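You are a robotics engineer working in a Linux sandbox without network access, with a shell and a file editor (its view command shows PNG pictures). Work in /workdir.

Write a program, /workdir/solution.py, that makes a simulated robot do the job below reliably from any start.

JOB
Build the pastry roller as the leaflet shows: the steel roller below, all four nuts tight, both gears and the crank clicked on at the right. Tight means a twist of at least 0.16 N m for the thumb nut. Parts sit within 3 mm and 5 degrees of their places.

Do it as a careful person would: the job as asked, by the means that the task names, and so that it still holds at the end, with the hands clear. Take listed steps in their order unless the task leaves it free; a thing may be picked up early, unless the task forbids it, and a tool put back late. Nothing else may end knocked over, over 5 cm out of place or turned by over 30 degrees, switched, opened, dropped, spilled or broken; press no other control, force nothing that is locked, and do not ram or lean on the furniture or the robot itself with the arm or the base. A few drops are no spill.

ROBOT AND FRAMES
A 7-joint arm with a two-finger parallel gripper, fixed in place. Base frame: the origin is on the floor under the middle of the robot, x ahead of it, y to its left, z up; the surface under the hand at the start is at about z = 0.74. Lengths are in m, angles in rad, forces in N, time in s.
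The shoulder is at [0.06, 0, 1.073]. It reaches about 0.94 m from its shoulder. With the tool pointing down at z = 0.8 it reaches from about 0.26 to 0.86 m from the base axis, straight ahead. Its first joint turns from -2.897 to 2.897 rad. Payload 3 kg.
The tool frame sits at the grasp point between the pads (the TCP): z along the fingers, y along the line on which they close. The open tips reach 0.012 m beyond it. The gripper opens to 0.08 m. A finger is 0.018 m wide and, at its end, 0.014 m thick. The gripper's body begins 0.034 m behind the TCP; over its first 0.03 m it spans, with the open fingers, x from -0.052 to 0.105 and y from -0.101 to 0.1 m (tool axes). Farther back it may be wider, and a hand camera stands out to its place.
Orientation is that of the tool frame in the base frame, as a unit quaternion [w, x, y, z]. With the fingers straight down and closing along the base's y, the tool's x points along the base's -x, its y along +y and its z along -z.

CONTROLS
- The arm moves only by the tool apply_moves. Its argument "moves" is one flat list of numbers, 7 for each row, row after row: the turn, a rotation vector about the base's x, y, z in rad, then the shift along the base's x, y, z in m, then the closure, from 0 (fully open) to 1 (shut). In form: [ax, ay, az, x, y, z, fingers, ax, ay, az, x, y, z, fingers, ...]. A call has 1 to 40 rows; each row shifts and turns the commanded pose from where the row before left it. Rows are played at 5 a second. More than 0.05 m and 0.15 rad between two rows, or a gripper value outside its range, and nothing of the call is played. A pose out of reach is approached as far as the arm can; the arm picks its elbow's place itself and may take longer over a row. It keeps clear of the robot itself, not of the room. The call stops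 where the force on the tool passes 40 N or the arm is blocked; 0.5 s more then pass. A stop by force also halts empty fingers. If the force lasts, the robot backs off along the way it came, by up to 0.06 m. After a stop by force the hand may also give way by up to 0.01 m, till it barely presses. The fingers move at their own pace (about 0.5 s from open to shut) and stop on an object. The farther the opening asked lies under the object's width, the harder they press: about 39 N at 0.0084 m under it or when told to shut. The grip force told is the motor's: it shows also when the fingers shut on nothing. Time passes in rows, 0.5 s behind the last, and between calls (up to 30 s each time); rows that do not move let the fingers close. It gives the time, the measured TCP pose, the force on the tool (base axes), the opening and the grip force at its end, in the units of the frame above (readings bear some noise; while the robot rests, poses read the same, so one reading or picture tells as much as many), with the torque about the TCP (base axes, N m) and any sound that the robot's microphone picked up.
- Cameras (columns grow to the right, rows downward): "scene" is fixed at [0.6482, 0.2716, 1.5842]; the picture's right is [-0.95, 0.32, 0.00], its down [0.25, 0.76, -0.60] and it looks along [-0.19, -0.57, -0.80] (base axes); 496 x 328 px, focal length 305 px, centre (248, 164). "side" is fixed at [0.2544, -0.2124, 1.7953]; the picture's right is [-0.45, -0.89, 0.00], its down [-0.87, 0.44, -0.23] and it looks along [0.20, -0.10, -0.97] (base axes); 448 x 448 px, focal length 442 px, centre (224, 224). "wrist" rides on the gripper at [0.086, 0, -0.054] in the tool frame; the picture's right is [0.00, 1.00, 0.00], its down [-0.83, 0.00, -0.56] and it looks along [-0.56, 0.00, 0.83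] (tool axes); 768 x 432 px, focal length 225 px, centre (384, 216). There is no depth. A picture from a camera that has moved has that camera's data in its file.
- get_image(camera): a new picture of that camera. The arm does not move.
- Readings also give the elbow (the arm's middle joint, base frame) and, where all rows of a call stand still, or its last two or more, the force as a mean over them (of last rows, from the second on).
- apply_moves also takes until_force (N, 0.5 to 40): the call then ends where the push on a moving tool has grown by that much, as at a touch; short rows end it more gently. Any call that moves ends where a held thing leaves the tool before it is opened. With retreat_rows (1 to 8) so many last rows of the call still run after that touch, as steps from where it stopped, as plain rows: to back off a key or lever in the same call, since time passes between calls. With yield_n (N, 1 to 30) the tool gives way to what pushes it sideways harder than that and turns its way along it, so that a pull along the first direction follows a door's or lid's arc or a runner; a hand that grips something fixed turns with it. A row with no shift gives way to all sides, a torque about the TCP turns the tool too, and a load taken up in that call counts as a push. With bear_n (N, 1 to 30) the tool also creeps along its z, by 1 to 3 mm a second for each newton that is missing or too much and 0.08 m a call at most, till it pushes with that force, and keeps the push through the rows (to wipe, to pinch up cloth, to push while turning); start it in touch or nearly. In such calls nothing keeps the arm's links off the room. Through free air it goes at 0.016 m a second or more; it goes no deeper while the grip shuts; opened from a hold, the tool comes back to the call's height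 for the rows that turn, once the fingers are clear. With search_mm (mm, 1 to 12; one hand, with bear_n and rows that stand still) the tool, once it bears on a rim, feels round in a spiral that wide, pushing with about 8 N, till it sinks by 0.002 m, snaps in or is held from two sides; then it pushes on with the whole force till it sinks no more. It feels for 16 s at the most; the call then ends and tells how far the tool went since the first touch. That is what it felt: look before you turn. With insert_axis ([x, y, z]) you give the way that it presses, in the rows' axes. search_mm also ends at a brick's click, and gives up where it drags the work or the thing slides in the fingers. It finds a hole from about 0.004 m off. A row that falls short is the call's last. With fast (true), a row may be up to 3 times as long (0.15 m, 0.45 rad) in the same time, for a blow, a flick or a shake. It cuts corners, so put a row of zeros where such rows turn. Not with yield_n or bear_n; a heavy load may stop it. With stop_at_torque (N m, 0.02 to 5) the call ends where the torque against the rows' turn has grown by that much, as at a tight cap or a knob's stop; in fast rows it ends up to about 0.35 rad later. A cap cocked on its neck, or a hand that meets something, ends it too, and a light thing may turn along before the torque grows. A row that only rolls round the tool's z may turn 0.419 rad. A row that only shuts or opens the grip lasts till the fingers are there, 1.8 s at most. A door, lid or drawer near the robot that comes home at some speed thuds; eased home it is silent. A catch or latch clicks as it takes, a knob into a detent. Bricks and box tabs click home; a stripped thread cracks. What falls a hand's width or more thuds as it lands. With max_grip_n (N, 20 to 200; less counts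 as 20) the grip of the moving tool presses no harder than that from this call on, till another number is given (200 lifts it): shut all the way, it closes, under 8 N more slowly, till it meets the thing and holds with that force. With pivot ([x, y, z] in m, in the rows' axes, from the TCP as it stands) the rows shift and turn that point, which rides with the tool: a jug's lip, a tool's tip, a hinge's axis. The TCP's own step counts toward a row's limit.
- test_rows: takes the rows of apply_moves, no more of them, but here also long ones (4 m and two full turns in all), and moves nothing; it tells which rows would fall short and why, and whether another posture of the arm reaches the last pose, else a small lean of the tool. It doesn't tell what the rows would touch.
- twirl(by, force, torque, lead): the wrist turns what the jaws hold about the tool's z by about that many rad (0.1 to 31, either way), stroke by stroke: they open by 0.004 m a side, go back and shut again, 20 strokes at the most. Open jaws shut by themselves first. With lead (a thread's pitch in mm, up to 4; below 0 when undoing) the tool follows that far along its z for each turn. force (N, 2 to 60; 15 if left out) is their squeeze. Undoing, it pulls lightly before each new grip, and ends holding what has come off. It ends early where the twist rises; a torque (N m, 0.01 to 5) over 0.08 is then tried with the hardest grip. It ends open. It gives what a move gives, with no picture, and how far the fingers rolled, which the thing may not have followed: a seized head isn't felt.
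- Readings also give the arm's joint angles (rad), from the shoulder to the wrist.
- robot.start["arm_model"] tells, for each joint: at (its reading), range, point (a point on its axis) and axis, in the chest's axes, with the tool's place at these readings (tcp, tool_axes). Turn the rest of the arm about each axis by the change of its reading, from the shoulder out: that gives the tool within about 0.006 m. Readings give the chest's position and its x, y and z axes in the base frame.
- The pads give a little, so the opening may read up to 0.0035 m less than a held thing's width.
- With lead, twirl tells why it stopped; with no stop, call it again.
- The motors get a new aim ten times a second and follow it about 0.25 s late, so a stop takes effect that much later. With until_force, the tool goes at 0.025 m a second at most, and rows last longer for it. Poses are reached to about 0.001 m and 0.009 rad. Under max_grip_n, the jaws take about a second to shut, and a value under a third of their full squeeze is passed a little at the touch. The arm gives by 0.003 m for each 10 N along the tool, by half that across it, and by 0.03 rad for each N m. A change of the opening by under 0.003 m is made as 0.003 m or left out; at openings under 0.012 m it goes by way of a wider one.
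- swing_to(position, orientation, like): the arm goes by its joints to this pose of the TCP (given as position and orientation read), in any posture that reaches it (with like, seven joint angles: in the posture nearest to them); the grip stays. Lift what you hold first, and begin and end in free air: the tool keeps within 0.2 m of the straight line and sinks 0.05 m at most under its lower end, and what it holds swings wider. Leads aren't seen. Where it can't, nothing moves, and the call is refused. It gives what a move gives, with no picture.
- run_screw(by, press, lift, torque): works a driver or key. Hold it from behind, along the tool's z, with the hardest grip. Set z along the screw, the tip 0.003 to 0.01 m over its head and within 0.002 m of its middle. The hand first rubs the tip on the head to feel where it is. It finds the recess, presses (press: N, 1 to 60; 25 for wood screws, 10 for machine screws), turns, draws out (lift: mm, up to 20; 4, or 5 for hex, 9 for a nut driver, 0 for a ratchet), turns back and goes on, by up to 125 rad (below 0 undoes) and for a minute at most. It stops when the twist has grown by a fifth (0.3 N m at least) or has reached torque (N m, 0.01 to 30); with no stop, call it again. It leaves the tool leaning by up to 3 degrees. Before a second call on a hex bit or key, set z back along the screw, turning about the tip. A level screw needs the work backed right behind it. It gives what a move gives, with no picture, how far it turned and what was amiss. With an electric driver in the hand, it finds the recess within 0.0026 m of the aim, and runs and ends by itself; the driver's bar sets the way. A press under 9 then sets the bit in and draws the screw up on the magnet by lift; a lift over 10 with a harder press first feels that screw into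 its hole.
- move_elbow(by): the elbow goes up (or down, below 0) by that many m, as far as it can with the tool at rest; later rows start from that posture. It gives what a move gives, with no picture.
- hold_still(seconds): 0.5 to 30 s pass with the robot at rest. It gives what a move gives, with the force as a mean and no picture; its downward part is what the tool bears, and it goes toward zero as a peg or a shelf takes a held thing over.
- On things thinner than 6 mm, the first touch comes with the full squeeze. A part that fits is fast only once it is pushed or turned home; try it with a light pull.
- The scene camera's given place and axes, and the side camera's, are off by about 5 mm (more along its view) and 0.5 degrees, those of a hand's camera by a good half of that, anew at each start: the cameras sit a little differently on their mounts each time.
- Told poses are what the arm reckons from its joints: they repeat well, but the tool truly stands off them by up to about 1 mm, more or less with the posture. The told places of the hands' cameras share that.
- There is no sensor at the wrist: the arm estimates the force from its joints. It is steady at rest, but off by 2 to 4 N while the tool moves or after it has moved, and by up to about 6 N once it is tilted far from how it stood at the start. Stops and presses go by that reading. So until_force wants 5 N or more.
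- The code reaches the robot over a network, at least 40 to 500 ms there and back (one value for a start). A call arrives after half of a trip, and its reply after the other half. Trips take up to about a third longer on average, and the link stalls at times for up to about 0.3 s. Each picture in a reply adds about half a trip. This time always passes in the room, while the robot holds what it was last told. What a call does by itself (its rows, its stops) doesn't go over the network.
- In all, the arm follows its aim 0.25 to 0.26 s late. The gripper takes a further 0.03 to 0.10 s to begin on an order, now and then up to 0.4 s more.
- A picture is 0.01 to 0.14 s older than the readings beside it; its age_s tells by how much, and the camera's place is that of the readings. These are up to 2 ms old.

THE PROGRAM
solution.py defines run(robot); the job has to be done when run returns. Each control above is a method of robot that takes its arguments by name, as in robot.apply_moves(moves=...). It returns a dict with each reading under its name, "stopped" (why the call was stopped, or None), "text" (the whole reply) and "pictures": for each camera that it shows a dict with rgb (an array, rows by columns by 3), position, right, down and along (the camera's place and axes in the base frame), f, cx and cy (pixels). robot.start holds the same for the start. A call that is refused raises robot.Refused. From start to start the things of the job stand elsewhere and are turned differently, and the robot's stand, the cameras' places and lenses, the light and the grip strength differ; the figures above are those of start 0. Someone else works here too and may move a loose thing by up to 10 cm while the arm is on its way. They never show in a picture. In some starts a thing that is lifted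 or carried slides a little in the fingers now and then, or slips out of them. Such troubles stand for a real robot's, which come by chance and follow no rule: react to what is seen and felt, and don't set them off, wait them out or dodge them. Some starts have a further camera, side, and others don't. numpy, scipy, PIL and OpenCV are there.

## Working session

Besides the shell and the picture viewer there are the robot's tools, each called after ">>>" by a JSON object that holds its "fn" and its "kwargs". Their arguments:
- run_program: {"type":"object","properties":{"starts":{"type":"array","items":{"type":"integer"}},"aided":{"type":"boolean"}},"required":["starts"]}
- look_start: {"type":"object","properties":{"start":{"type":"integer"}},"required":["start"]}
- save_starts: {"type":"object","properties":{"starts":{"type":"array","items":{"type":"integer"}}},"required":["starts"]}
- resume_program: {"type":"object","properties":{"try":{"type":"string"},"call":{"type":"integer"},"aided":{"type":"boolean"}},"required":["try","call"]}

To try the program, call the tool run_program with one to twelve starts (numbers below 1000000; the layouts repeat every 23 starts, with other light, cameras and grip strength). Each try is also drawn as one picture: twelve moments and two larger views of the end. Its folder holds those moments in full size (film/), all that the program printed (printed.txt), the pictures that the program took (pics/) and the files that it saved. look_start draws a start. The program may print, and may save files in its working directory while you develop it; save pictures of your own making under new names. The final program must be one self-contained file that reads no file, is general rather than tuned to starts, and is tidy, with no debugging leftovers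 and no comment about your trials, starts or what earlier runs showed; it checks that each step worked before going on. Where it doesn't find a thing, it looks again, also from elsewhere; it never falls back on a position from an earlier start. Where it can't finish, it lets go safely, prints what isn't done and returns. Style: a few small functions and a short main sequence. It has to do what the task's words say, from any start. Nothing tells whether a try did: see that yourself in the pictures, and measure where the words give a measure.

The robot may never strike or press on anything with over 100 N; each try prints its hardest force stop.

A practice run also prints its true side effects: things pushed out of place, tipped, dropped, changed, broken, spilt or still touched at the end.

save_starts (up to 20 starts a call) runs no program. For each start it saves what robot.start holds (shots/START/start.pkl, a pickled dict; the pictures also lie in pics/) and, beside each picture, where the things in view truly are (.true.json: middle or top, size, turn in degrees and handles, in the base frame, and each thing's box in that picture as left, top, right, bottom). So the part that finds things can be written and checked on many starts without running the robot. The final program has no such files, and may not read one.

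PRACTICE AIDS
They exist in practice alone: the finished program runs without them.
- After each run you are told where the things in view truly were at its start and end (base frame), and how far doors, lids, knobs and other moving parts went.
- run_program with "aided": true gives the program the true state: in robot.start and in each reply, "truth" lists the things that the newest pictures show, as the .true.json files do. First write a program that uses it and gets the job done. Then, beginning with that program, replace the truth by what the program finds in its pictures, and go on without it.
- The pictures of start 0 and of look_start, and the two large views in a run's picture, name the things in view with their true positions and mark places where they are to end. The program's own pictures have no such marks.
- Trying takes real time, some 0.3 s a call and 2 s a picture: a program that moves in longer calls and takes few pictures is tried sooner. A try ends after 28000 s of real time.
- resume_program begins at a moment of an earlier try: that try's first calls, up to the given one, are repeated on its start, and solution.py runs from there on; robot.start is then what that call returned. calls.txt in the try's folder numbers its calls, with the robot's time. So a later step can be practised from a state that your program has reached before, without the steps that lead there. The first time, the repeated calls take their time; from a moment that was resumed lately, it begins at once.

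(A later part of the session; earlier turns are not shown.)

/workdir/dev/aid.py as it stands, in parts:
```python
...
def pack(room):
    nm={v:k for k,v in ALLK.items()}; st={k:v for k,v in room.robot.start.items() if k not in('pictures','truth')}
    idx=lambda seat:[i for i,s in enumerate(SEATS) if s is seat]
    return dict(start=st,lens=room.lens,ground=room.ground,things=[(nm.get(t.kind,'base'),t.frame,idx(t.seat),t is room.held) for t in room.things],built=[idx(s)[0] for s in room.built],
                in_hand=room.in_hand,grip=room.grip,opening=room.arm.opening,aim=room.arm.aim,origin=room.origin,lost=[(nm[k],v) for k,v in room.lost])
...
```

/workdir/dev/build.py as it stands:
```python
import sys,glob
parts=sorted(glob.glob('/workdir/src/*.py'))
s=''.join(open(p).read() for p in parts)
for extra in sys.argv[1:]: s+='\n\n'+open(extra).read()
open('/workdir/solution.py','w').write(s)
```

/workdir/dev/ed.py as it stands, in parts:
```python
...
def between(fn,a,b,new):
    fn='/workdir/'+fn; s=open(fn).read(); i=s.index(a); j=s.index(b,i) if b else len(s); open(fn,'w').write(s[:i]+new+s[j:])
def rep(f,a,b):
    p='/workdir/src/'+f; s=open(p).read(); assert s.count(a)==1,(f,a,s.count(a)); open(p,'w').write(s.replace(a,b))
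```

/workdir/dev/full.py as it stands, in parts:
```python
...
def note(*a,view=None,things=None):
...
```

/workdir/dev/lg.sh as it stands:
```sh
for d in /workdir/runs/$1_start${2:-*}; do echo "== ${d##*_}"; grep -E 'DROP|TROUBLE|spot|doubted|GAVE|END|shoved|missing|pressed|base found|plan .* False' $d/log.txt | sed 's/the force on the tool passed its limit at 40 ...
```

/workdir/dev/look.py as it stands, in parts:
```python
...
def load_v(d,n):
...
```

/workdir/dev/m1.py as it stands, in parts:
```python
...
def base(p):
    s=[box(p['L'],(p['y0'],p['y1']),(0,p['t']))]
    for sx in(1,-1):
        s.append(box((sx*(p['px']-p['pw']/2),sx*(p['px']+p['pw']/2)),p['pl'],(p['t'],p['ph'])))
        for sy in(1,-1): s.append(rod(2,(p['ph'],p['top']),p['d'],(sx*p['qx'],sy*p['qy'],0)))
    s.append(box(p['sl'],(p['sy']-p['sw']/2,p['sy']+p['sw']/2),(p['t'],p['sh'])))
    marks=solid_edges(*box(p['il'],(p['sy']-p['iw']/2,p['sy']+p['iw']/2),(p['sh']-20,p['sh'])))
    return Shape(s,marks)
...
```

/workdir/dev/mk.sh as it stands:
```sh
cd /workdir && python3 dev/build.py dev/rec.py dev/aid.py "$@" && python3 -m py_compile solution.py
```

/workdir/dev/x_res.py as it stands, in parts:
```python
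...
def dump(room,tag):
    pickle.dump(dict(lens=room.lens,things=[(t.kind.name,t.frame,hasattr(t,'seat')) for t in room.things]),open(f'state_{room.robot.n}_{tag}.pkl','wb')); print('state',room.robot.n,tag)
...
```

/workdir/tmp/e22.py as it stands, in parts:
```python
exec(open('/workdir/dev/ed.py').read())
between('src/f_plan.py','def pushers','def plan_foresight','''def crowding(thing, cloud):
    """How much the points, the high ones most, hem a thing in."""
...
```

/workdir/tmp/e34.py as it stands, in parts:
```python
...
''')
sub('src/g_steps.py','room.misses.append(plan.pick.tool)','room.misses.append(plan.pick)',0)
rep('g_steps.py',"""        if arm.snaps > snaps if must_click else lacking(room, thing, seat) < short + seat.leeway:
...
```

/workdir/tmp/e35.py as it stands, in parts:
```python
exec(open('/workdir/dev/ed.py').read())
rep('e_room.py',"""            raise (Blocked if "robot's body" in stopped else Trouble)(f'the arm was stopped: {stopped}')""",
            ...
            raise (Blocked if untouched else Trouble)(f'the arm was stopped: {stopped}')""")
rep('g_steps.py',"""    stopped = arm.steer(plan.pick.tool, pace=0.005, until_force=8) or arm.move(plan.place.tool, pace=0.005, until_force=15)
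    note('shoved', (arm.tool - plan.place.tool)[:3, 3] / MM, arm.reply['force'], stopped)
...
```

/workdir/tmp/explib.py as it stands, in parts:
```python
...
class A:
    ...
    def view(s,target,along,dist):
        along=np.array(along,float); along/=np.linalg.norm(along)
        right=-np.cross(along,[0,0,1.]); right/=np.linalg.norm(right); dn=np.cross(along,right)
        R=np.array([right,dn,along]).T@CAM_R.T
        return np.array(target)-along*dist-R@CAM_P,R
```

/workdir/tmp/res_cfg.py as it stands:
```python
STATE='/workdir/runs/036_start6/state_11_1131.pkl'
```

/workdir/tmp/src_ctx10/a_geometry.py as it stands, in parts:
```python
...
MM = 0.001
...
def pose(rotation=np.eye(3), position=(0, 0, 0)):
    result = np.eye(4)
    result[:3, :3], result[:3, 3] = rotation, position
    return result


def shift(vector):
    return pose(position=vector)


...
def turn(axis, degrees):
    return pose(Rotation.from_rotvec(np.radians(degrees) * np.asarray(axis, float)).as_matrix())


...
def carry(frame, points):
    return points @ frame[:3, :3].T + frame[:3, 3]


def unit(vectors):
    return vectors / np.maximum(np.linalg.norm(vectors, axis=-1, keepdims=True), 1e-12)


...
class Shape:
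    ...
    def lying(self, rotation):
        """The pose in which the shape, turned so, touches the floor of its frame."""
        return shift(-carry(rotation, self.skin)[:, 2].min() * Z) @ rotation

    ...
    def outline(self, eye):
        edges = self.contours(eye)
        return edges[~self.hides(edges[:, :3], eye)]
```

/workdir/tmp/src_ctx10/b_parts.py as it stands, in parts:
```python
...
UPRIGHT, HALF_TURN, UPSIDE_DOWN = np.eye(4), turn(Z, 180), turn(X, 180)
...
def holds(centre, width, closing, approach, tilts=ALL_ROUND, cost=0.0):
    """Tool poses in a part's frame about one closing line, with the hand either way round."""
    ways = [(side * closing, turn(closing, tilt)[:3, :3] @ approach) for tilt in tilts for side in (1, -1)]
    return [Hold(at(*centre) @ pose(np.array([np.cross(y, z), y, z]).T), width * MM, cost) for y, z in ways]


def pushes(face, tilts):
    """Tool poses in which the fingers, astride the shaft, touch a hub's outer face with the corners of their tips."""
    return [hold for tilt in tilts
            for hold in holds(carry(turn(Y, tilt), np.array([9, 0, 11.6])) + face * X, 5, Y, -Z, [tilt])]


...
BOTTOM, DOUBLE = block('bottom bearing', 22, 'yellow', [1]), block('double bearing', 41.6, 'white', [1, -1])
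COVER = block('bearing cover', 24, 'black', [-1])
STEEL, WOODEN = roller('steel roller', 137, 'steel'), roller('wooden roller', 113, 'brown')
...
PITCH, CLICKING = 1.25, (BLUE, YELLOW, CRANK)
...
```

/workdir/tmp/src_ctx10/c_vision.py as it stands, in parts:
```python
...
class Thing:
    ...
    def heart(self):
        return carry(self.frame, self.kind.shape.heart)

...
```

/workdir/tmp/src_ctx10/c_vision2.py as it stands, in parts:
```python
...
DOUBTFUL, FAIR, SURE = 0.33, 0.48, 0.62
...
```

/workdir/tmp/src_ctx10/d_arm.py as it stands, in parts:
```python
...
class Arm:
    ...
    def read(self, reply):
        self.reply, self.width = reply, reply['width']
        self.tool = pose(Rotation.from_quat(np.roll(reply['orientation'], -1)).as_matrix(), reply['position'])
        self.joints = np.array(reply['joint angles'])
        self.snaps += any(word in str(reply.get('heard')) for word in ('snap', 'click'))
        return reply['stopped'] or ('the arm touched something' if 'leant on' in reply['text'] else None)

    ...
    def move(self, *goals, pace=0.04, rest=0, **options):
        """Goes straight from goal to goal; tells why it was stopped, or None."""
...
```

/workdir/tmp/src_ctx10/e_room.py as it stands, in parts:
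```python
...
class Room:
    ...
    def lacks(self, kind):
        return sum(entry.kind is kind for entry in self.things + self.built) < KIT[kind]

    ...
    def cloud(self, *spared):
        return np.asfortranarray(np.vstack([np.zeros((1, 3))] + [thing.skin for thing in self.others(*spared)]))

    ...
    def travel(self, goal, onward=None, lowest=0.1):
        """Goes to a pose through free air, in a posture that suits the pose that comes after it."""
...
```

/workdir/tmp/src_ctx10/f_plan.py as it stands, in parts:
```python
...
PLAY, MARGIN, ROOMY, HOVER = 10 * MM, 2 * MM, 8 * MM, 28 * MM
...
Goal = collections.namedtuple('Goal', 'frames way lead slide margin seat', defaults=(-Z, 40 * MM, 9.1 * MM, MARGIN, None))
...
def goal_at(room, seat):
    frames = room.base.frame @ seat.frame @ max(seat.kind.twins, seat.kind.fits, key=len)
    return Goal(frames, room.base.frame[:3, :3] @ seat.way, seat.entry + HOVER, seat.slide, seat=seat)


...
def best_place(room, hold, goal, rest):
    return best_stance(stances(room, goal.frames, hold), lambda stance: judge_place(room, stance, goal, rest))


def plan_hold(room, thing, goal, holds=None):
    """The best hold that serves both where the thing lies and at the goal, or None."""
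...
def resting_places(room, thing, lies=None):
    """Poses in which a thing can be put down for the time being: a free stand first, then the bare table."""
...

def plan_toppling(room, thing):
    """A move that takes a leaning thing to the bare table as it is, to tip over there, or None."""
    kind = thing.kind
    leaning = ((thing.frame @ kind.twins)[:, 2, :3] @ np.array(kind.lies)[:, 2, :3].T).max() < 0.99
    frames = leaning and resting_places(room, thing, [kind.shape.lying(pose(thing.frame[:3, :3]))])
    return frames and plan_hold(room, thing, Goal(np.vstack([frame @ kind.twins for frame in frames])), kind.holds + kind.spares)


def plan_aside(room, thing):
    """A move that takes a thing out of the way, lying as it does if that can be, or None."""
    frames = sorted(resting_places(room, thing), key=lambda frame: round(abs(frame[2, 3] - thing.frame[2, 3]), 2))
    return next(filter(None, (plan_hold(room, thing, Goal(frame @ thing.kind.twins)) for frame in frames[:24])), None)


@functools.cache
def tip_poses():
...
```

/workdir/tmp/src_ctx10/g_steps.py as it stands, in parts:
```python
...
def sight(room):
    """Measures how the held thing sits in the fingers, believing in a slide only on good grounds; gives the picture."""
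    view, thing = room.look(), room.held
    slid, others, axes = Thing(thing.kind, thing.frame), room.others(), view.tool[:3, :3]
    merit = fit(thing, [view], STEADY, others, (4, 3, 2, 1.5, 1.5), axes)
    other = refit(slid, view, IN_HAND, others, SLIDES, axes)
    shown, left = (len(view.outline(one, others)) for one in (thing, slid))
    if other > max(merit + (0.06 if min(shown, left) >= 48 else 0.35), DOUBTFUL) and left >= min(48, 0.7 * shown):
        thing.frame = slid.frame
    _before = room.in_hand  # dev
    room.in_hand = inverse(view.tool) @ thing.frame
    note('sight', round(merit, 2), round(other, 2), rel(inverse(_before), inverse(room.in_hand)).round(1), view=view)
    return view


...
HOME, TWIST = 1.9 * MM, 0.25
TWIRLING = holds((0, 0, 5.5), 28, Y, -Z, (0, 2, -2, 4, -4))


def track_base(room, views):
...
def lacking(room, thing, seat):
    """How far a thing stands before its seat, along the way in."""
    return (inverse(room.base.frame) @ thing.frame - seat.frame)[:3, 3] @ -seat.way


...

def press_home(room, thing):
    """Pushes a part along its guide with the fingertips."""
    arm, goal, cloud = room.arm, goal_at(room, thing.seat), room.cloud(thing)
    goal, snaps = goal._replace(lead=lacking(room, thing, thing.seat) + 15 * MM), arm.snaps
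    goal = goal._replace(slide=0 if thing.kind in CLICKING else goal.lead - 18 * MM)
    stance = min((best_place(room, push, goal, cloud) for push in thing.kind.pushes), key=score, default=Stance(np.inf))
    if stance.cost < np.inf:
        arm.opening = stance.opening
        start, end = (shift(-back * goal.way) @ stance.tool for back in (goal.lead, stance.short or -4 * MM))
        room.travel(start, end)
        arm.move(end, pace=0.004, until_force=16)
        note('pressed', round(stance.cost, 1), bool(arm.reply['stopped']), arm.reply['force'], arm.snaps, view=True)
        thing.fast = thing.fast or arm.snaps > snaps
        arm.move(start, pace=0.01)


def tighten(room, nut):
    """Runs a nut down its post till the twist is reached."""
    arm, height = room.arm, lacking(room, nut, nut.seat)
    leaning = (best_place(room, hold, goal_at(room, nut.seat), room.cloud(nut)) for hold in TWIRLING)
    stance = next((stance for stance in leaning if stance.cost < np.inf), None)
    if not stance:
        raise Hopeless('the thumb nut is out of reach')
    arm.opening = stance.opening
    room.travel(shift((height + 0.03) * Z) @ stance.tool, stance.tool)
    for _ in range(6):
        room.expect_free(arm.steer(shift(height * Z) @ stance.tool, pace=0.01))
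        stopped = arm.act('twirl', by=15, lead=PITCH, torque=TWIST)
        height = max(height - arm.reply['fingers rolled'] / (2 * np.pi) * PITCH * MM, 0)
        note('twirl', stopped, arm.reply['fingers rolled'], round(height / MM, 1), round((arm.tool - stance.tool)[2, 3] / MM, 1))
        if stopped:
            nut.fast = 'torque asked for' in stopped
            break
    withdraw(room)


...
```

```bash
cd /workdir && cat > tmp/e100.py <<'EOF'
exec(open('/workdir/dev/ed.py').read())
rep('g_steps.py','''    if other > max(merit + (0.06 if min(shown, left) >= 48 else 0.35), DOUBTFUL) and left >= min(48, 0.7 * shown):
''','''    plain = left >= 0.7 * shown and len(view.outline(thing)) + len(view.outline(slid)) == shown + left
    if other > max(merit + (0.06 if min(shown, left) >= 48 else 0.35 if plain else 1), DOUBTFUL):
''')
between('src/g_steps.py','def press_home(room, thing):','def tighten(room, nut):','''def prod(room, touches, goal, cloud, force):
    """Pushes with the fingertips along a goal's way, till they meet the force or are a little beyond the goal."""
    arm = room.arm
    stance = min((best_place(room, touch, goal, cloud) for touch in touches), key=score)
    if stance.cost < np.inf:
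        arm.opening = stance.opening
        start, end = (shift(-back * goal.way) @ stance.tool for back in (goal.lead, stance.short or -4 * MM))
        room.travel(start, end)
        arm.move(end, pace=0.004, until_force=force)
        note('pressed', round(stance.cost, 1), bool(arm.reply['stopped']), arm.reply['force'], arm.snaps, view=True)
        arm.move(start, pace=0.01)


def centre_roller(room, seat):
    """Nudges the roller under a bearing inwards by the end of its shaft, to get its collar out of the way."""
    under = [built for built in room.built if built.kind in (STEEL, WOODEN)][-1]
    outward = UPRIGHT if seat.frame[0, 3] > 0 else HALF_TURN
    end = room.base.frame @ under.frame @ outward @ shift(carry(outward, under.kind.shape.corners)[:, 0].max() * X)
    prod(room, NUDGES, Goal(end[None], -end[:3, 0], 12 * MM, 0), room.cloud(), 8)


def press_home(room, thing):
    """Pushes a part along its guide."""
    height, snaps = lacking(room, thing, thing.seat), room.arm.snaps
    if thing.kind in (DOUBLE, COVER) and height < 8 * MM:
        centre_roller(room, thing.seat)
    slide = 0 if thing.kind in CLICKING else max(height - 3 * MM, 0)
    goal = goal_at(room, thing.seat)._replace(lead=height + 15 * MM, slide=slide)
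    prod(room, thing.kind.pushes, goal, room.cloud(thing), 16)
    thing.fast = thing.fast or room.arm.snaps > snaps


''')
rep('g_steps.py','''TWIRLING = holds((0, 0, 5.5), 28, Y, -Z, (0, 2, -2, 4, -4))
''','''TWIRLING = holds((0, 0, 5.5), 28, Y, -Z, (0, 2, -2, 4, -4))
NUDGES = [touch._replace(width=-PLAY) for touch in pushes(3, range(10, 61, 5))]
''')
between('src/f_plan.py','def plan_toppling(room, thing):','def plan_aside(room, thing):','''def plan_toppling(room, thing):
    """A move that takes a leaning thing to the bare table, tilted further if that can be, to tip over there, or None."""
    kind, up = thing.kind, thing.frame[2, :3]
    wanted = max(np.vstack([(lie @ kind.twins)[:, 2, :3] for lie in kind.lies]), key=up.dot)
    angle = np.degrees(np.arccos(min(up @ wanted, 1)))
    for tilt in (min(angle, 30), 0) if angle > 8 else ():
        lean = kind.shape.lying(pose(thing.frame[:3, :3]) @ turn(unit(np.cross(wanted, up)), tilt))
        frames = [frame @ kind.twins for frame in resting_places(room, thing, [lean])]
        plan = frames and plan_hold(room, thing, Goal(np.vstack(frames)), kind.holds + kind.spares)
        if plan:
            return plan
    return None


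''')
EOF
python3 tmp/e100.py && sh dev/res.sh 041_start144 5 7; cat dev/r_res.py dev/full.py; grep -n '' runs/041_start144/log.txt | sed -n '/#47[0-9]\|#46[0-9]\|#48[0-9]/p' | cut -c1-150
```

```text
/workdir/runs/041_start144/state_5_344.pkl
def run(robot):
    S=_pk.load(open(STATE,'rb')); robot.start={**S['start'],**robot.start}; room=dev_room(robot); unpack(room,S)
    dev_build(room,FIRST,LAST)
_R={}
def note(*a,view=None,things=None):
    room=_R['room']
    if view is True: view=room.look()
    tag=''
    if view is not None:
        _R['n']=_R.get('n',0)+1; tag=f"[{_R['n']}]"
        _pk.dump(dict(told=view.told,camera=view.camera,focal=view.focal,centre=view.centre,width=room.arm.width,pic=_R['pic'],joints=room.arm.joints,state=pack(room),extra=[(t.kind.name,t.frame) for t in things or []]),open(f"v{_R['n']}.pkl",'wb'))
    if a[0]=='spot':
        sh=things[0].kind.shape; c=carry(things[0].frame,(sh.low.min(0)+sh.high.max(0))/2)
        tag='err %.0f '%(1000*min([np.linalg.norm(np.array(t['centre'])-c) for t in _R.get('truth') or [] if t['name']==a[1]]+[0.999]))+tag
    with open('log.txt','a') as f: print(f'#{room.robot.n}',*[np.array2string(x,separator=' ',precision=1).replace('  ',' ') if isinstance(x,np.ndarray) else x for x in a],tag,file=f)
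def true_err(room,seat):
    T=[t for t in _R.get('truth') or [] if t['name']==seat.kind.name]
    if not T: return None
    d=[carry(inverse(room.base.frame),np.array(t['centre']))-seat.frame[:3,3] for t in T]
    return (min(d,key=np.linalg.norm)*1000).round(1)
def dev_room(robot):
    rec=Rec(robot); room=Room(rec); _R['room']=room; _R['pic']=0
    gi=rec.get_image
    def get_image(**k):
        r=gi(**k); _R['truth']=r.get('truth'); _R['pic']+=1; return r
    rec.get_image=get_image
    return room
def dev_build(room,first=0,last=99):
    t0=_tm.process_time(); w0=_tm.time()
    try:
        for i,seat in list(enumerate(SEATS))[first:last]:
            _pk.dump(pack(room),open(f'state_{i}_{room.robot.n}.pkl','wb')); note('SEAT',i,seat.kind.name,f'cpu {_tm.process_time()-t0:.0f} wall {_tm.time()-w0:.0f} rss {__import__("resource").getrusage(0).ru_maxrss>>10}')
            fill(room,seat)
            note('TRUE',true_err(room,seat))
        stand_clear(room); note('END',view=True); print('done')
    except Trouble as e: print('GAVE UP',e); note('GAVE UP',e)
    finally: _pk.dump(pack(room),open(f'state_end_{room.robot.n}.pkl','wb'))
117:#461 inspect 0.94 [-0.7 0.2 -0.1 0.6 -1.  7.2] [56]
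118:#476 base 0.62 0.62 [-0.1 0.2 -0.2 -0.2] [-0.1 0.2 -0.1 -0.2] 
119:#476 again 0.82 [ 0.4 1.3 -0.2 -0.  0.4 4.7] [57]
120:#481 pressed 0.1 False [-4.1, 2.3, 12.5] 0 [58]
121:#483 inspect 0.89 [ 0.7 1.7 -0.2 -0.  0.2 5.1] [59]
```

>>> {"fn": "resume_program", "kwargs": {"try": "041_start144", "call": 344, "aided": true}}

```text
start 144: the program ran to its end; ended at 905 s after 153 calls; force stops 0; side effects: none; picture: runs/042_start144/film.png
truly, at the start (base frame, m): roller base middle [0.628, -0.2, 0.826], turned -74.0 degrees; bottom bearing middle [0.798, 0.172, 0.751], turned -21.0 degrees; bottom bearing middle [0.617, 0.033, 0.751], turned -85.0 degrees; double bearing middle [0.592, 0.108, 0.761], turned -13.0 degrees; double bearing middle [0.715, 0.131, 0.761], turned 87.0 degrees; bearing cover middle [0.633, -0.026, 0.752], turned 65.0 degrees; bearing cover middle [0.52, 0.038, 0.752], turned 19.0 degrees; steel roller middle [0.408, -0.179, 0.768], turned 178.0 degrees; wooden roller middle [0.48, -0.17, 0.768], turned 178.0 degrees; feed table middle [0.473, 0.231, 0.792], turned 156.0 degrees; cross bar middle [0.386, 0.053, 0.756], turned -84.0 degrees; cross bar middle [0.438, 0.058, 0.756], turned -84.0 degrees; yellow gear middle [0.484, -0.476, 0.768], turned -178.0 degrees; blue gear middle [0.487, -0.528, 0.768], turned -178.0 degrees; thumb nut middle [0.417, -0.341, 0.748], turned 61.0 degrees; thumb nut middle [0.398, -0.438, 0.748], turned 94.0 degrees
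truly, at the end (base frame, m): roller base middle [0.628, -0.2, 0.826], turned -74.0 degrees; bottom bearing middle [0.608, -0.117, 0.813], turned -74.0 degrees; bottom bearing middle [0.654, -0.281, 0.813], turned -74.0 degrees; double bearing middle [0.608, -0.117, 0.845], turned -74.0 degrees; double bearing middle [0.654, -0.281, 0.845], turned -74.0 degrees; bearing cover middle [0.689, 0.07, 0.752], turned -1.0 degrees; bearing cover middle [0.52, 0.038, 0.752], turned 19.0 degrees; steel roller middle [0.636, -0.218, 0.824], turned -164.0 degrees; wooden roller middle [0.633, -0.207, 0.865], turned -164.0 degrees; feed table middle [0.579, -0.214, 0.806], turned 106.0 degrees; cross bar middle [0.386, 0.053, 0.756], turned -84.0 degrees; cross bar middle [0.438, 0.058, 0.756], turned -84.0 degrees; yellow gear middle [0.484, -0.476, 0.768], turned -178.0 degrees; blue gear middle [0.487, -0.528, 0.768], turned -178.0 degrees; thumb nut middle [0.417, -0.341, 0.748], turned 61.0 degrees; thumb nut middle [0.398, -0.438, 0.748], turned 94.0 degrees
double bearing: the double bearing has moved
done
```

```bash
cd /workdir && cut -c1-150 runs/042_start144/log.txt | tail -42
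```

```text
#17 plan double bearing False 7.7 [ 85. -35. -35.  8. 33.  0.] 
#22 relook 0.84 [ 0.3 0.  0.  0.1 0.2 -0.3] 
#24 grip None 0.9 
#26 sight 0.14 0.58 [ -1.5  0.2  1.3 -2.5 -0.7 -10.1] [3]
#32 sight 0.48 0.52 [-0.  0.1 0.  0.2 0.1 -0.1] [4]
#35 plan double bearing True 3.2 [101. 101. -42.  0.  0. 16.] 
#44 relook 0.64 [ -0. -11.4  0.1  1.9  0.  -2.5] 
#45 TROUBLE the double bearing has moved [5]
#60 base 0.66 0.66 [ 0.1 -0. -0.6 -0. ] [ 0.1 -0. -0.4 0. ] 
#60 plan double bearing True 3.1 [-24. -24. -88.  0.  0. -16.] 
#66 relook 0.9 [-0.1 -0.3 -0. -0.  0.1 0.9] 
#68 grip None -0.1 
#70 sight 0.81 1.0 [-0.1 0.7 0. -0.3 -0.1 1.1] [6]
#78 sight 0.98 0.98 [0. 0.1 0. 0. 0. 0.1] [7]
#78 base 0.58 0.59 [-0.  0.3 0.5 0.1] [0. 0.4 0.4 0.2] 
#80 sight 0.97 0.96 [-0. 0. -0. -0. -0. 0.] [8]
#82 sight 1.0 1.0 [ 0. -0. 0. 0. 0. -0.] [9]
#84 sight 0.92 0.95 [-0.  0.1 -0.  0. -0.  0.1] [10]
#84 went 34.3 34.2 [-2.5, 2.4, -0.2] 0 
#87 inspect 0.83 [ 1.9 1.8 0.1 -0.6 -0.1 4.3] [11]
#100 base 0.56 0.56 [ 0. -0.3 -0.6 -0.2] [-0. -0.3 -0.5 -0.2] 
#100 again 0.83 [ 1.6 1.5 -0.2 -0.3 -0.2 4.9] [12]
#106 pressed 0.6 False [-0.8, 0.2, -2.0] 0 [13]
#113 pressed 0.1 False [-3.9, 1.9, 7.6] 0 [14]
#115 inspect 0.9 [ 0.5 0.1 0.  0.2 -0.  1.4] [15]
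#115 TRUE [ 0.  0.5 -0.6] 
#115 SEAT 6 wooden roller cpu 170 wall 302 rss 135 
#115 plan wooden roller True 1.5 [180.  0.  0.  0.  0.  0.] 
#120 relook 0.66 [-0.  0.1 0.5 0.2 1.3 0.6] 
#122 grip None -0.8 
#124 sight 0.59 0.61 [-0. -0.2 -0.1 0.6 0.  0.3] [16]
#128 sight 0.58 0.59 [ 0.  0.  0. -0.  0.  0.1] [17]
#128 base 0.51 0.51 [-0. -0.6 0.3 -0.1] [-0.1 -0.8 0.3 0. ] 
#130 sight 0.58 0.59 [-0. 0. -0. 0. 0. 0.] [18]
#132 sight 0.58 0.58 [ 0. -0.1 0.  0. -0.  0. ] [19]
#134 sight 0.57 0.57 [ 0.  0.  0.1 0. -0.1 0.1] [20]
#134 went 0.2 0.0 [-0.4, -1.3, 1.1] 0 
#137 inspect 0.54 [-0. -1.  0.2 0.4 0.5 0.6] [21]
#151 base 0.67 0.67 [0. 0.3 0.1 0.3] [0. 0.3 0.1 0.3] 
#151 again 0.68 [-0.1 -0.  0.1 0.6 0.9 -0.6] [22]
#151 TRUE [ 8.4 0.1 -1.4] 
#153 END [23]
```

```bash
cd /workdir && python3 dev/look.py 042_start144:13 042_start144:14 2>&1 | tail -3; sed -n 1,60p dev/look.py; sed -n 100,116p runs/042_start144/calls.log | cut -c1-200
```

```text
exec(open('/workdir/dev/rehearse.py').read().replace("__name__=='__main__'","False"))
def note(*a,**k): print(*a)
def picno(f): return int(f.split('/')[-1].split('_')[0])
def load_v(d,n):
    D=pickle.load(open(f'{d}/v{n}.pkl','rb')); S=D['state']; room=Room(Fake(S['start'])); unpack(room,S)
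    fs=sorted(_g.glob(d+'/pics/*wrist.png'),key=picno); 
    if len(fs)>1 and fs[0].split('/')[-1].startswith('000'): fs=fs[1:]
    v=None
    for f in fs[max(0,D['pic']-8):D['pic']+1]:
        j=json.load(open(f[:-4]+'.json')); j=j.get('camera',j) if isinstance(j.get('camera'),dict) else j
        if np.allclose(j['position'],D['told'][:3,3],atol=1e-7): v=run_view(f,S['lens'],D['width']); v.file=f
    room.arm.tool=room.arm.aim=v.tool; room.arm.width=D['width']; room.arm.joints=D.get('joints',room.arm.model.posture(v.tool))
    return room,v,[Thing(ALLK[k],f) for k,f in D['extra']]
if __name__=='__main__':
    ims=[]
    for a in sys.argv[1:]:
        d,n=a.split(':'); room,v,ex=load_v(_g.glob('/workdir/runs/'+d)[0],n)
        th=ex or ([room.held] if room.held else [])
        ims.append(draw(v,th+[t for t in room.things if t not in th and t.kind is not LEAFLET and not (ex and t.seat and t.kind is ex[0].kind and np.linalg.norm(t.heart-ex[0].heart)<0.05)],zoom=[0] if th else None,size=480))
    save(ims,cols=min(3,len(ims)))
#100 get_image {'camera': 'wrist'} | taken
#101 apply_moves {'moves': '1 rows'} | t: 830.3 | position: [0.6319, -0.2966, 0.9593] | orientation: [0.004, -0.298, 0.955, 0.001] | force: [-2.2, -1.5, -2.5] | torque: [0.14, -0.16, 0.03] | width: 0.
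#102 swing_to {'position': [0.6570460623129224, -0.3285553614737752, 0.9412646471197245], 'like': [-0.5367109173017808, 0.5701546471026125, 0.023724694152270246, 1.5808444270116806, 0.0553628884709829
#103 swing_to {'position': [0.6747030496127062, -0.35593078297716085, 0.9188666400066927], 'like': [-0.5654218346035615, 0.7393092942052251, 0.016449388304540492, 1.3446888540233615, 0.115725776941965
#104 apply_moves {'moves': '3 rows'} | t: 836.2 | position: [0.6753, -0.3559, 0.8346] | orientation: [-0.069, 0.6, 0.796, 0.054] | force: [-1.2, 0.3, -1.8] | torque: [0.08, -0.03, -0.06] | width: 0.0 
#105 apply_moves {'moves': '5 rows', 'until_force': 8} | t: 838.0 | position: [0.6703, -0.3407, 0.8343] | orientation: [-0.068, 0.6, 0.796, 0.053] | force: [-0.8, 0.2, -2.0] | torque: [0.0, -0.19, -0.
#106 get_image {'camera': 'wrist'} | taken
#107 apply_moves {'moves': '2 rows'} | t: 839.7 | position: [0.6747, -0.356, 0.8349] | orientation: [-0.068, 0.6, 0.796, 0.053] | force: [-1.1, 0.1, -2.1] | torque: [0.03, -0.2, -0.04] | width: 0.0 | 
#108 apply_moves {'moves': '4 rows'} | t: 841.4 | position: [0.6752, -0.3554, 0.9542] | orientation: [-0.069, 0.6, 0.796, 0.053] | force: [-1.4, 0.4, -1.1] | torque: [-0.04, -0.03, -0.11] | width: 0.0
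#109 swing_to {'position': [0.6675212117319362, -0.32022160052977594, 0.9561145898947649], 'like': [-0.48922962454368, 0.570462160884391, -0.011364776005647647, 1.53949523441704, 0.06990555681109945, 
#110 swing_to {'position': [0.6533068093917795, -0.28101658965365717, 0.9579374695196476], 'like': [-0.43745924908735995, 0.438924321768782, -0.005729552011295294, 1.76099046883408, 0.0038111136221988
#111 apply_moves {'moves': '2 rows'} | t: 846.6 | position: [0.6533, -0.2809, 0.8973] | orientation: [0.003, -0.138, 0.99, -0.002] | force: [-1.5, 1.3, -1.9] | torque: [-0.24, -0.09, -0.15] | width: 0
#112 apply_moves {'moves': '6 rows', 'until_force': 16} | t: 848.6 | position: [0.6534, -0.2812, 0.8778] | orientation: [0.003, -0.138, 0.99, -0.002] | force: [-3.9, 1.9, 7.6] | torque: [-0.07, 0.05, 
#113 get_image {'camera': 'wrist'} | taken
#114 apply_moves {'moves': '3 rows'} | t: 850.4 | position: [0.6534, -0.2807, 0.8978] | orientation: [0.003, -0.138, 0.99, -0.002] | force: [-0.4, -1.0, -1.9] | torque: [0.06, 0.06, 0.01] | width: 0.0
#115 get_image {'camera': 'wrist'} | taken
#116 apply_moves {'moves': '2 rows'} | t: 852.6 | position: [0.6527, -0.281, 0.9573] | orientation: [0.003, -0.138, 0.99, -0.002] | force: [-1.0, 0.0, -2.6] | torque: [0.06, -0.11, 0.09] | width: 0.05
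```

View /workdir/tmp/a.png

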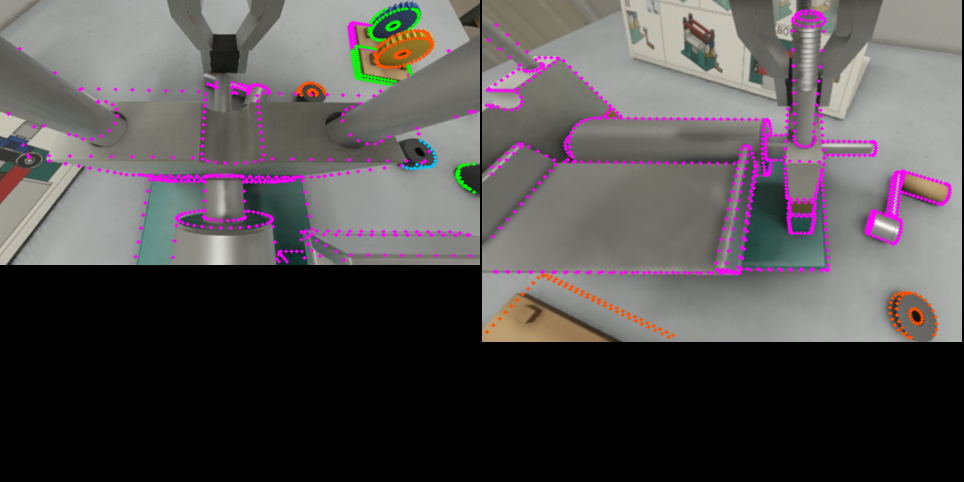

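```bash
cd /workdir && sh dev/lg.sh 041 143 140 | head -30; ls runs/041_start143/state_*; grep -n 'DROP' runs/041_start143/log.txt
```

```text
== start143
#78 missing [] yaw err [0] [ 0. -0.2 0.3 -1.5 1.5 -0.2] 
#110 DROP bottom 0.37 
#111 T bottom slipped out [8]
#137 spot bottom 0.71 [57. 13. 75.] [-0.1 -0.  1. ] err 1 [9]
#191 DROP feed table 0.4 
#192 T feed table slipped out [23]
#217 spot feed table 0.75 [74. 29. 77.] [-0.  1.  0.3] err 1 [24]
#230 spot feed table 0.75 [74. 29. 77.] [-0.  1.  0.3] err 1 [25]
#230 doubted cover 
#230 spot cover 0.81 [65. 23. 75.] [0. 0. 1.] err 0 [26]
#235 shoved [-0.6 0.1 3.3] [0.4, -1.9, 1.3] None 
#249 spot feed table 0.71 [71. 36. 77.] [0. 1. 0.3] err 1 [27]
#249 doubted double 
#249 spot double 0.76 [64. 35. 76.] [-0.2 0.  1. ] err 0 [28]
#302 T double is not as it was [41]
#327 spot double 0.79 [64. 35. 76.] [-0. -0. 1.] err 1 [42]
#336 DROP double 0.16 
#337 T double slipped out [44]
#362 spot double 0.78 [63. 35. 76.] [-0. -0. 1.] err 1 [45]
#479 DROP cross bar 0.73 
#480 T cross bar slipped out [77]
#506 spot cross bar 0.73 [61. 23. 75.] [-0. -1. 0.] err 1 [78]
#519 spot cross bar 0.73 [61. 23. 75.] [ 0. -1. -0.] err 1 [79]
#519 plan cross bar False 8.5 [-89. 12. -12. -2. -9.  0.] 
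#534 plan cross bar False 7.2 [90. 0. 0. -0. 3. 0.] 
#549 plan cross bar False 7.2 [-90. -0. -0.  0. -3.  0.] 
#564 plan cross bar False 7.2 [ -0. 127. -127.  -0.  3.  0.] 
#579 plan cross bar False 7.2 [90. 0. 0. -0. 3. 0.] 
#594 plan cross bar False 7.2 [-90. -0. -0.  0. -3.  0.] 
runs/041_start143/state_0_78.pkl
runs/041_start143/state_10_470.pkl
runs/041_start143/state_1_100.pkl
runs/041_start143/state_2_160.pkl
runs/041_start143/state_3_181.pkl
runs/041_start143/state_4_274.pkl
runs/041_start143/state_5_297.pkl
runs/041_start143/state_6_383.pkl
runs/041_start143/state_7_404.pkl
runs/041_start143/state_8_426.pkl
runs/041_start143/state_9_449.pkl
runs/041_start143/state_end_1089.pkl
20:#110 DROP bottom bearing 0.37 [-86. -74. 215.] 0.0 
54:#191 DROP feed table 0.4 [-190.  96. 309.] 0.0 
100:#336 DROP double bearing 0.16 [-255. -43. 250.] 0.0 
173:#479 DROP cross bar 0.73 [-75. -43. 209.] 0.0 
```

```bash
cd /workdir && cat dev/aid.py | head -40; cat > tmp/mkstate.py <<'EOF'
import sys
exec(open('/workdir/dev/kit.py').read())
run,n,seat=sys.argv[1:4]
room,v,ex=load_v('/workdir/runs/'+run,n)
if len(sys.argv)>4: room.things+=ex; room.fresh+=ex
room.lost=[l for l in room.lost if room.lacks(l[0])]
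pickle.dump(pack(room),open('/workdir/tmp/state_x.pkl','wb'))
open('/workdir/tmp/res_cfg.py','w').write(f"STATE='/workdir/tmp/state_x.pkl'; FIRST={seat}; LAST={int(seat)+1}\n")
print([(t.kind.name,t.heart.round(3)) for t in room.things])
EOF
python3 dev/build.py && python3 tmp/mkstate.py 041_start143 79 10 add && sh dev/mk.sh dev/full.py tmp/res_cfg.py dev/r_res.py
```

```text
np.set_printoptions(precision=2,suppress=True,linewidth=170)
KINDS={k.name:k for k in (BOTTOM,DOUBLE,COVER,STEEL,WOODEN,YELLOW,BLUE,FEED,BAR,NUT)}; KINDS['roller base']=BASE
def from_truth(t):
    k=KINDS.get(t['name'])
    if k is None: return None
    c=np.array(t['centre']); R=turn(Z,t['yaw'])
    if k is BASE: return Thing(k,shift([c[0],c[1],0.74])@R@at(y=3))
    return Thing(k,shift(c)@R)
def draw(view,things,fn=None,zoom=None,size=700,others=True):
    pts=[]
    for th in things:
        e=view.outline(th,[o for o in things if o is not th] if others else ())
        pts.append(view.project(carry(th.frame,e[:,:3])))
    allp=np.vstack(pts if zoom is None else [pts[i] for i in zoom])
    if len(allp)==0: allp=np.array([[0,0],view.size])
    lo=np.clip(allp.min(0)-14,0,view.size-40).astype(int); hi=np.clip(allp.max(0)+14,lo+30,view.size).astype(int); k=size/max(hi-lo)
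    im=cv2.resize(np.clip(view.image,0,255)[lo[1]:hi[1],lo[0]:hi[0]],None,fx=k,fy=k,interpolation=cv2.INTER_CUBIC)
    im=(255*(np.clip(im,0,255)/255.)**0.75).astype(np.uint8)
    for i,P in enumerate(pts):
        for p in (P-lo+0.5)*k-0.5: cv2.circle(im,tuple(np.round(np.clip(p,-50,2000)*16).astype(int)),20,[(255,0,255),(0,255,0),(255,80,0),(0,200,255)][i%4],-1,cv2.LINE_AA,4)
    im=im[::-1,::-1]
    im=np.pad(im,((0,max(0,size+2-im.shape[0])),(0,max(0,size+2-im.shape[1])),(0,0)))[:size+2,:size+2]
    if fn: cv2.imwrite(fn,im[...,::-1])
    return im
def save(ims,fn='/workdir/tmp/a.png',cols=3):
    ims=list(ims); ims+=[np.zeros_like(ims[0])]*(-len(ims)%cols)
    cv2.imwrite(fn,np.vstack([np.hstack(ims[r:r+cols]) for r in range(0,len(ims),cols)])[...,::-1])
def rel(a,b):
    t=twist(np.eye(4),inverse(a)@b); return np.r_[np.degrees(t[:3]),t[3:]*1000]
ALLK={k.name:k for k in [*KIT,BASE,LEAFLET]}; ALLK.update(rack=RACK,cradle=CRADLE,trestle=TRESTLE)
def pack(room):
    nm={v:k for k,v in ALLK.items()}; st={k:v for k,v in room.robot.start.items() if k not in('pictures','truth')}
    idx=lambda seat:[i for i,s in enumerate(SEATS) if s is seat]
    return dict(start=st,lens=room.lens,ground=room.ground,things=[(nm.get(t.kind,'base'),t.frame,idx(t.seat),t is room.held) for t in room.things],built=[idx(s)[0] for s in room.built],
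                in_hand=room.in_hand,grip=room.grip,opening=room.arm.opening,aim=room.arm.aim,origin=room.origin,lost=[(nm[k],v) for k,v in room.lost])
def unpack(room,S):
    room.lens,room.ground,room.in_hand,room.grip,room.origin=S['lens'],S['ground'],S['in_hand'],S['grip'],S.get('origin'); room.arm.opening=S['opening']; room.lost=[(ALLK[k],v) for k,v in (S['lost'].items() if isinstance(S['lost'],dict) else S['lost'])]
    if room.ground is not None and room.ground.ndim==2: room.ground=cv2.convexHull(np.float32(room.ground[:,:2]))
    for n,f,s,h in S['things']:
        t=Thing(ALLK[n],f); t.seat=SEATS[s[0]] if s else None; room.things.append(t)
[('base', array([0.68, 0.07, 0.75])), ('leaflet', array([0.93, 0.21, 0.87])), ('holder', array([0.65, 0.56, 0.74])), ('thumb nut', array([ 0.44, -0.02,  0.75])), ('thumb nut', array([0.5 , 0.  , 0.75])), ('thumb nut', array([ 0.5 , -0.06,  0.75])), ('thumb nut', array([0.56, 0.07, 0.75])), ('blue gear', array([ 0.55, -0.19,  0.77])), ('crank', array([ 0.76, -0.14,  0.75])), ('yellow gear', array([ 0.57, -0.15,  0.77])), ('stand', array([0.44, 0.2 , 0.74])), ('stand', array([0.51, 0.2 , 0.74])), ('stand', array([0.49, 0.44, 0.74])), ('stand', array([ 0.55, -0.19,  0.74])), ('stand', array([ 0.57, -0.15,  0.74])), ('stand', array([0.44, 0.45, 0.74])), ('cross bar', array([0.61, 0.23, 0.75]))]
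```

>>> {"fn": "resume_program", "kwargs": {"try": "041_start143", "call": 519, "aided": true}}

```text
start 143: the program ran to its end; ended at 1085 s after 71 calls; force stops 0; side effects: none; picture: runs/043_start143/film.png
truly, at the start (base frame, m): roller base middle [0.679, 0.069, 0.826], turned -92.0 degrees; bottom bearing middle [0.568, 0.171, 0.751], turned 5.0 degrees; bottom bearing middle [0.636, 0.367, 0.751], turned 82.0 degrees; double bearing middle [0.588, 0.41, 0.761], turned -85.0 degrees; double bearing middle [0.65, 0.317, 0.761], turned -89.0 degrees; bearing cover middle [0.653, 0.261, 0.752], turned -90.0 degrees; bearing cover middle [0.745, 0.418, 0.752], turned -147.0 degrees; steel roller middle [0.44, 0.182, 0.768], turned -180.0 degrees; wooden roller middle [0.512, 0.195, 0.768], turned -180.0 degrees; feed table middle [0.747, 0.586, 0.792], turned -96.0 degrees; cross bar middle [0.443, 0.448, 0.756], turned -101.0 degrees; cross bar middle [0.494, 0.438, 0.756], turned -101.0 degrees; yellow gear middle [0.573, -0.151, 0.768], turned 148.0 degrees; blue gear middle [0.545, -0.196, 0.768], turned 148.0 degrees; thumb nut middle [0.444, -0.022, 0.748], turned 162.0 degrees; thumb nut middle [0.501, -0.061, 0.748], turned -163.0 degrees
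truly, at the end (base frame, m): roller base middle [0.679, 0.069, 0.826], turned -92.0 degrees; bottom bearing middle [0.68, -0.016, 0.813], turned -92.0 degrees; bottom bearing middle [0.685, 0.154, 0.813], turned 88.0 degrees; double bearing middle [0.685, 0.155, 0.845], turned -92.0 degrees; double bearing middle [0.68, -0.016, 0.845], turned -91.0 degrees; bearing cover middle [0.685, 0.154, 0.877], turned -92.0 degrees; bearing cover middle [0.68, -0.016, 0.877], turned 89.0 degrees; steel roller middle [0.682, 0.049, 0.824], turned -2.0 degrees; wooden roller middle [0.682, 0.06, 0.865], turned -1.0 degrees; feed table middle [0.629, 0.071, 0.806], turned 88.0 degrees; cross bar middle [0.713, 0.068, 0.893], turned -92.0 degrees; cross bar middle [0.653, 0.07, 0.893], turned -92.0 degrees; yellow gear middle [0.573, -0.151, 0.768], turned 148.0 degrees; blue gear middle [0.545, -0.196, 0.768], turned 148.0 degrees; thumb nut middle [0.444, -0.022, 0.748], turned 162.0 degrees; thumb nut middle [0.501, -0.061, 0.748], turned -163.0 degrees
done
```

```bash
cd /workdir && sh dev/lg.sh 041 138 120 | tail -12; sh dev/lg.sh 039 102 120 | tail -8; cat dev/kit.py; cat tmp/t53.py; ls runs/041_start138/state_1*
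```

```text
#233 spot feed table 0.84 [ 52. -41. 86.] [-0. -0.7 0.7] err 1 [27]
#289 DROP double 0.8 
#290 T double slipped out [41]
#316 spot double 0.76 [ 54. -47. 77.] [0. 0. 1.] err 2 [42]
#316 plan double False 12.2 [-119. -119. -16.  0.  -2.  9.] 
#361 DROP wooden roller 0.1 
#362 T wooden roller slipped out [52]
#388 spot wooden roller 0.83 [ 38. -24. 77.] [-0. -0. -1.] err 1 [53]
#518 DROP thumb nut 0.97 
#519 T thumb nut slipped out [86]
#910 T thumb nut is not to be seen [109]
#910 GAVE UP the thumb nut is not to be seen 
#734 pressed 1.4 False [-0.7, -4.7, 1.7] 1 [125]
#750 plan blue gear False 2.0 [ 0. 165.  0.  0.  0.  5.] 
#791 plan crank False 1.9 [ -0. 127. -127.  39.  4. -60.] 
#816 DROP crank 0.86 
#817 T crank slipped out [139]
#843 spot crank 0.68 [75. 13. 75.] [0. 1. 0.] err 999 [140]
#856 spot crank 0.68 [75. 14. 75.] [0. 1. 0.] err 999 [141]
#881 END [148]
exec(open('/workdir/dev/look.py').read().replace("__name__=='__main__':\n    ims","False:\n    ims"))
def fix(room):
    for t in room.things: t.frame=pose(Rotation.from_matrix(t.frame[:3,:3]).as_matrix(),t.frame[:3,3])
    return room
def state(run,tag): return fix(load_room(_g.glob(f'/workdir/runs/{run}/state_{tag}_*')[0]))
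def chain(room,seat):
    for k in range(5):
        t0=time.time(); plan=plan_step(room,seat)
        if not plan: print('NONE',f'{time.time()-t0:.0f}s'); return False
        plan.thing.frame=plan.place.tool@inverse(plan.hold.frame)
        print(plan.thing.kind.name,bool(plan.goal.seat),round(plan.cost,1),rel(np.eye(4),plan.hold.frame).round(0),plan.thing.frame[2,:3].round(1),f'{time.time()-t0:.0f}s',flush=True)
        if plan.goal.seat: return True
def truth_things(s):
    T={}
    for f in _g.glob(f'/workdir/shots/{s}/pics/*.true.json'):
        for t in json.load(open(f))['things']: T[(t['name'],tuple(np.round(t['centre'],2)))]=t
    return list(T.values())
def middle(th):
    sh=th.kind.shape; return carry(th.frame,(sh.low.min(0)+sh.high.max(0))/2)
def compare(room,s):
    T=truth_things(s%23); out=[]
    for th in room.things:
        c=[np.array(t['centre']) for t in T if t['name']==th.kind.name]
        if len(c)==KIT[th.kind]>0:
            d=min(np.linalg.norm(x-middle(th)) for x in c)
            if d>0.005: out.append(f'{th.kind.name} {d*1000:.0f}mm {middle(th).round(2)}')
    return out,[k.name for k in KIT if room.lacks(k)],[t.kind.name for t in room.things if t.kind is LEAFLET]
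def survey_views(run,room):
    n=int(_g.glob(f'/workdir/runs/{run}/state_0_*')[0].split('_')[-1][:-4])
    k=sum(1 for l in open(f'/workdir/runs/{run}/calls.log') if 'get_image' in l and int(l.split()[0][1:])<=n)
    fs=[f for f in sorted(_g.glob(f'/workdir/runs/{run}/pics/*wrist.png'),key=picno) if not f.split('/')[-1].startswith('000')][:k]
    return [run_view(f,room.lens) for f in fs]
def views_between(run,lens,n0,n1):
    L=[l for l in open(f'/workdir/runs/{run}/calls.log')]; W={}; w=0.08; ns=[]
    for l in L:
        if '| width: ' in l: w=float(l.split('| width: ')[1].split()[0])
        if 'get_image' in l: ns.append((int(l.split()[0][1:]),w))
    fs=[f for f in sorted(_g.glob(f'/workdir/runs/{run}/pics/*wrist.png'),key=picno) if picno(f)]
    fs=fs[len(fs)-len(ns):]
    return [run_view(f,lens,max(w,1e-4)) for f,(n,w) in zip(fs,ns) if n0<=n<=n1]
def top(room,th,size=480,half=0.25,hands=()):
    im=np.full((size,size,3),235,np.uint8); c=th.heart[:2]; k=size/(2*half)
    P=[(t.skin,t is th) for t in room.things]+[(carry(h,hand(20).skin),2) for h in hands]
    pts=np.vstack([np.c_[p,np.full(len(p),f)] for p,f in P]); pts=pts[np.argsort(pts[:,2]+10*(pts[:,3]==1))]
    for x,y,z,f in pts:
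        u,v=int(size/2-(y-c[1])*k),int(size/2-(x-c[0])*k); g=int(np.clip((z-0.74)/0.25,0,1)*255)
        cv2.circle(im,(u,v),2,(255,0,0) if f==1 else (255,160,0) if f==2 else (0,g,255-g),-1)
    s=room.arm.model.shoulder[:2]-c; s=s/np.linalg.norm(s)*60; cv2.arrowedLine(im,(70,70),(int(70-s[1]),int(70-s[0])),(0,0,0),2)
    return im
def quiet_chain(room,seat):
    out=[]
    for k in range(6):
        plan=plan_step(room,seat)
        if not plan: return out+['NONE']
        th=plan.thing
        if not plan.hold: th.frame=plan.place.tool@inverse(plan.pick.tool)@th.frame; out.append('drag%.0f'%(1000*apart(plan.pick.tool,plan.place.tool)[0])); continue
        th.frame=plan.place.tool@inverse(plan.hold.frame); out.append(f'{th.kind.name[:4]}{plan.cost:.0f}')
        if plan.goal.seat: return out
        c=((th.frame@th.kind.twins)[:,2,:3]@np.array(th.kind.lies)[:,2,:3].T).max(0)
        if c.max()<0.99: th.frame=shift(room.on_table(th.heart))@th.kind.lies[c.argmax()]; out.append('tips')
    return out+['LOOP']
exec(open('/workdir/dev/kit.py').read())
run,vn,n0,n1=sys.argv[1],int(sys.argv[2]),int(sys.argv[3]),int(sys.argv[4])
room,v,ex=load_v('/workdir/runs/'+run,vn)
V=views_between(run,room.lens,n0,n1)[:12]
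ims=[]
for v in V:
    im=(255*(np.clip(v.image,0,255)/255.)**0.75).astype(np.uint8).copy()
    if len(sys.argv)>5:
        p=v.project(np.array([[float(x) for x in sys.argv[5:8]]]))[0]; cv2.circle(im,tuple(np.clip(p,-99,999).astype(int)),28,(255,0,255),1)
    ims.append(cv2.resize(im[::-1,::-1][:,60:708],None,fx=0.75,fy=0.75,interpolation=cv2.INTER_AREA))
save(ims,cols=3)
runs/041_start138/state_10_488.pkl
runs/041_start138/state_11_509.pkl
runs/041_start138/state_12_633.pkl
runs/041_start138/state_13_655.pkl
runs/041_start138/state_14_680.pkl
runs/041_start138/state_1_75.pkl
```

```bash
cd /workdir && python3 dev/build.py && sed -n '/#518/,$p' runs/041_start138/log.txt | cut -c1-140 | head -30; python3 tmp/t53.py 041_start138 86 519 575
```

```text
#518 DROP thumb nut 0.97 [-85. -30. 215.] 0.0 
#519 TROUBLE the thumb nut slipped out [86]
#532 base 0.72 0.72 [0.1 0.4 0.2 0.2] [0.1 0.5 0.1 0.2] 
#610 plan thumb nut True 1.0 [180.  0.  0.  0.  0.  6.] 
#615 relook 0.78 [ 0. -0. -0.2 0.4 0.5 -0.1] 
#617 grip None -1.1 
#619 sight 0.58 0.73 [-0. -0.1 0.  0.4 0.  0.1] [87]
#623 sight 0.49 0.83 [-0. -0.1 0.  0.1 0. -0.1] [88]
#623 base 0.65 0.65 [ 0.2 -0.3 0.4 -0.2] [ 0.4 -0.4 0.4 -0.2] 
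#625 sight 0.56 0.8 [-0. -0.1 -0.  0.2 0. -0.1] [89]
#627 sight 0.56 0.77 [-0. -0.  0.  0.1 0. -0.1] [90]
#629 sight 0.57 0.65 [ 0.  0.2 -0. -0.2 0. -0.2] [91]
#629 went 0.3 0.0 [0.0, 1.7, 0.7] 0 
#632 inspect 0.76 [ 0.2 0. -0.  0.8 -0.9 0.9] [92]
#633 inspect 0.82 [ 0.2 -0.2 -0.  0.7 -0.9 0.8] [93]
#633 TRUE [ 238.2 -146.3 -165.7] 
#633 SEAT 12 thumb nut cpu 488 wall 1551 rss 253 
#633 plan thumb nut True 1.1 [180.  0.  0.  0.  0.  6.] 
#637 relook 0.83 [ 0.  0. -0.  0.7 -0. -0.1] 
#639 grip None -1.1 
#641 sight 0.65 0.8 [-0.  0.  0.  0.6 -0.  0.4] [94]
#645 sight 0.61 0.82 [-0.  0. -0.  0.1 -0. -0.1] [95]
#645 base 0.5 0.51 [ 0.1 0.1 -0.3 0.2] [ 0.2 -0. -0.1 0.1] 
#647 sight 0.56 0.82 [-0.  0.1 0.  0.1 -0. -0.1] [96]
#649 sight 0.64 0.85 [-0.  0.1 0.  0.  0. -0.1] [97]
#651 sight 0.64 0.67 [ 0.  0.3 0. -0.1 0. -0.1] [98]
#651 went -0.6 0.0 [-0.9, 2.1, 1.9] 0 
#654 inspect 0.8 [-0.1 0.5 0. -0.2 -0. -0.6] [99]
#655 inspect 0.76 [-0.1 0.4 0. -0.2 -0.2 -0.6] [100]
#655 TRUE [ 0.8 -0.1 -0.2] 
```

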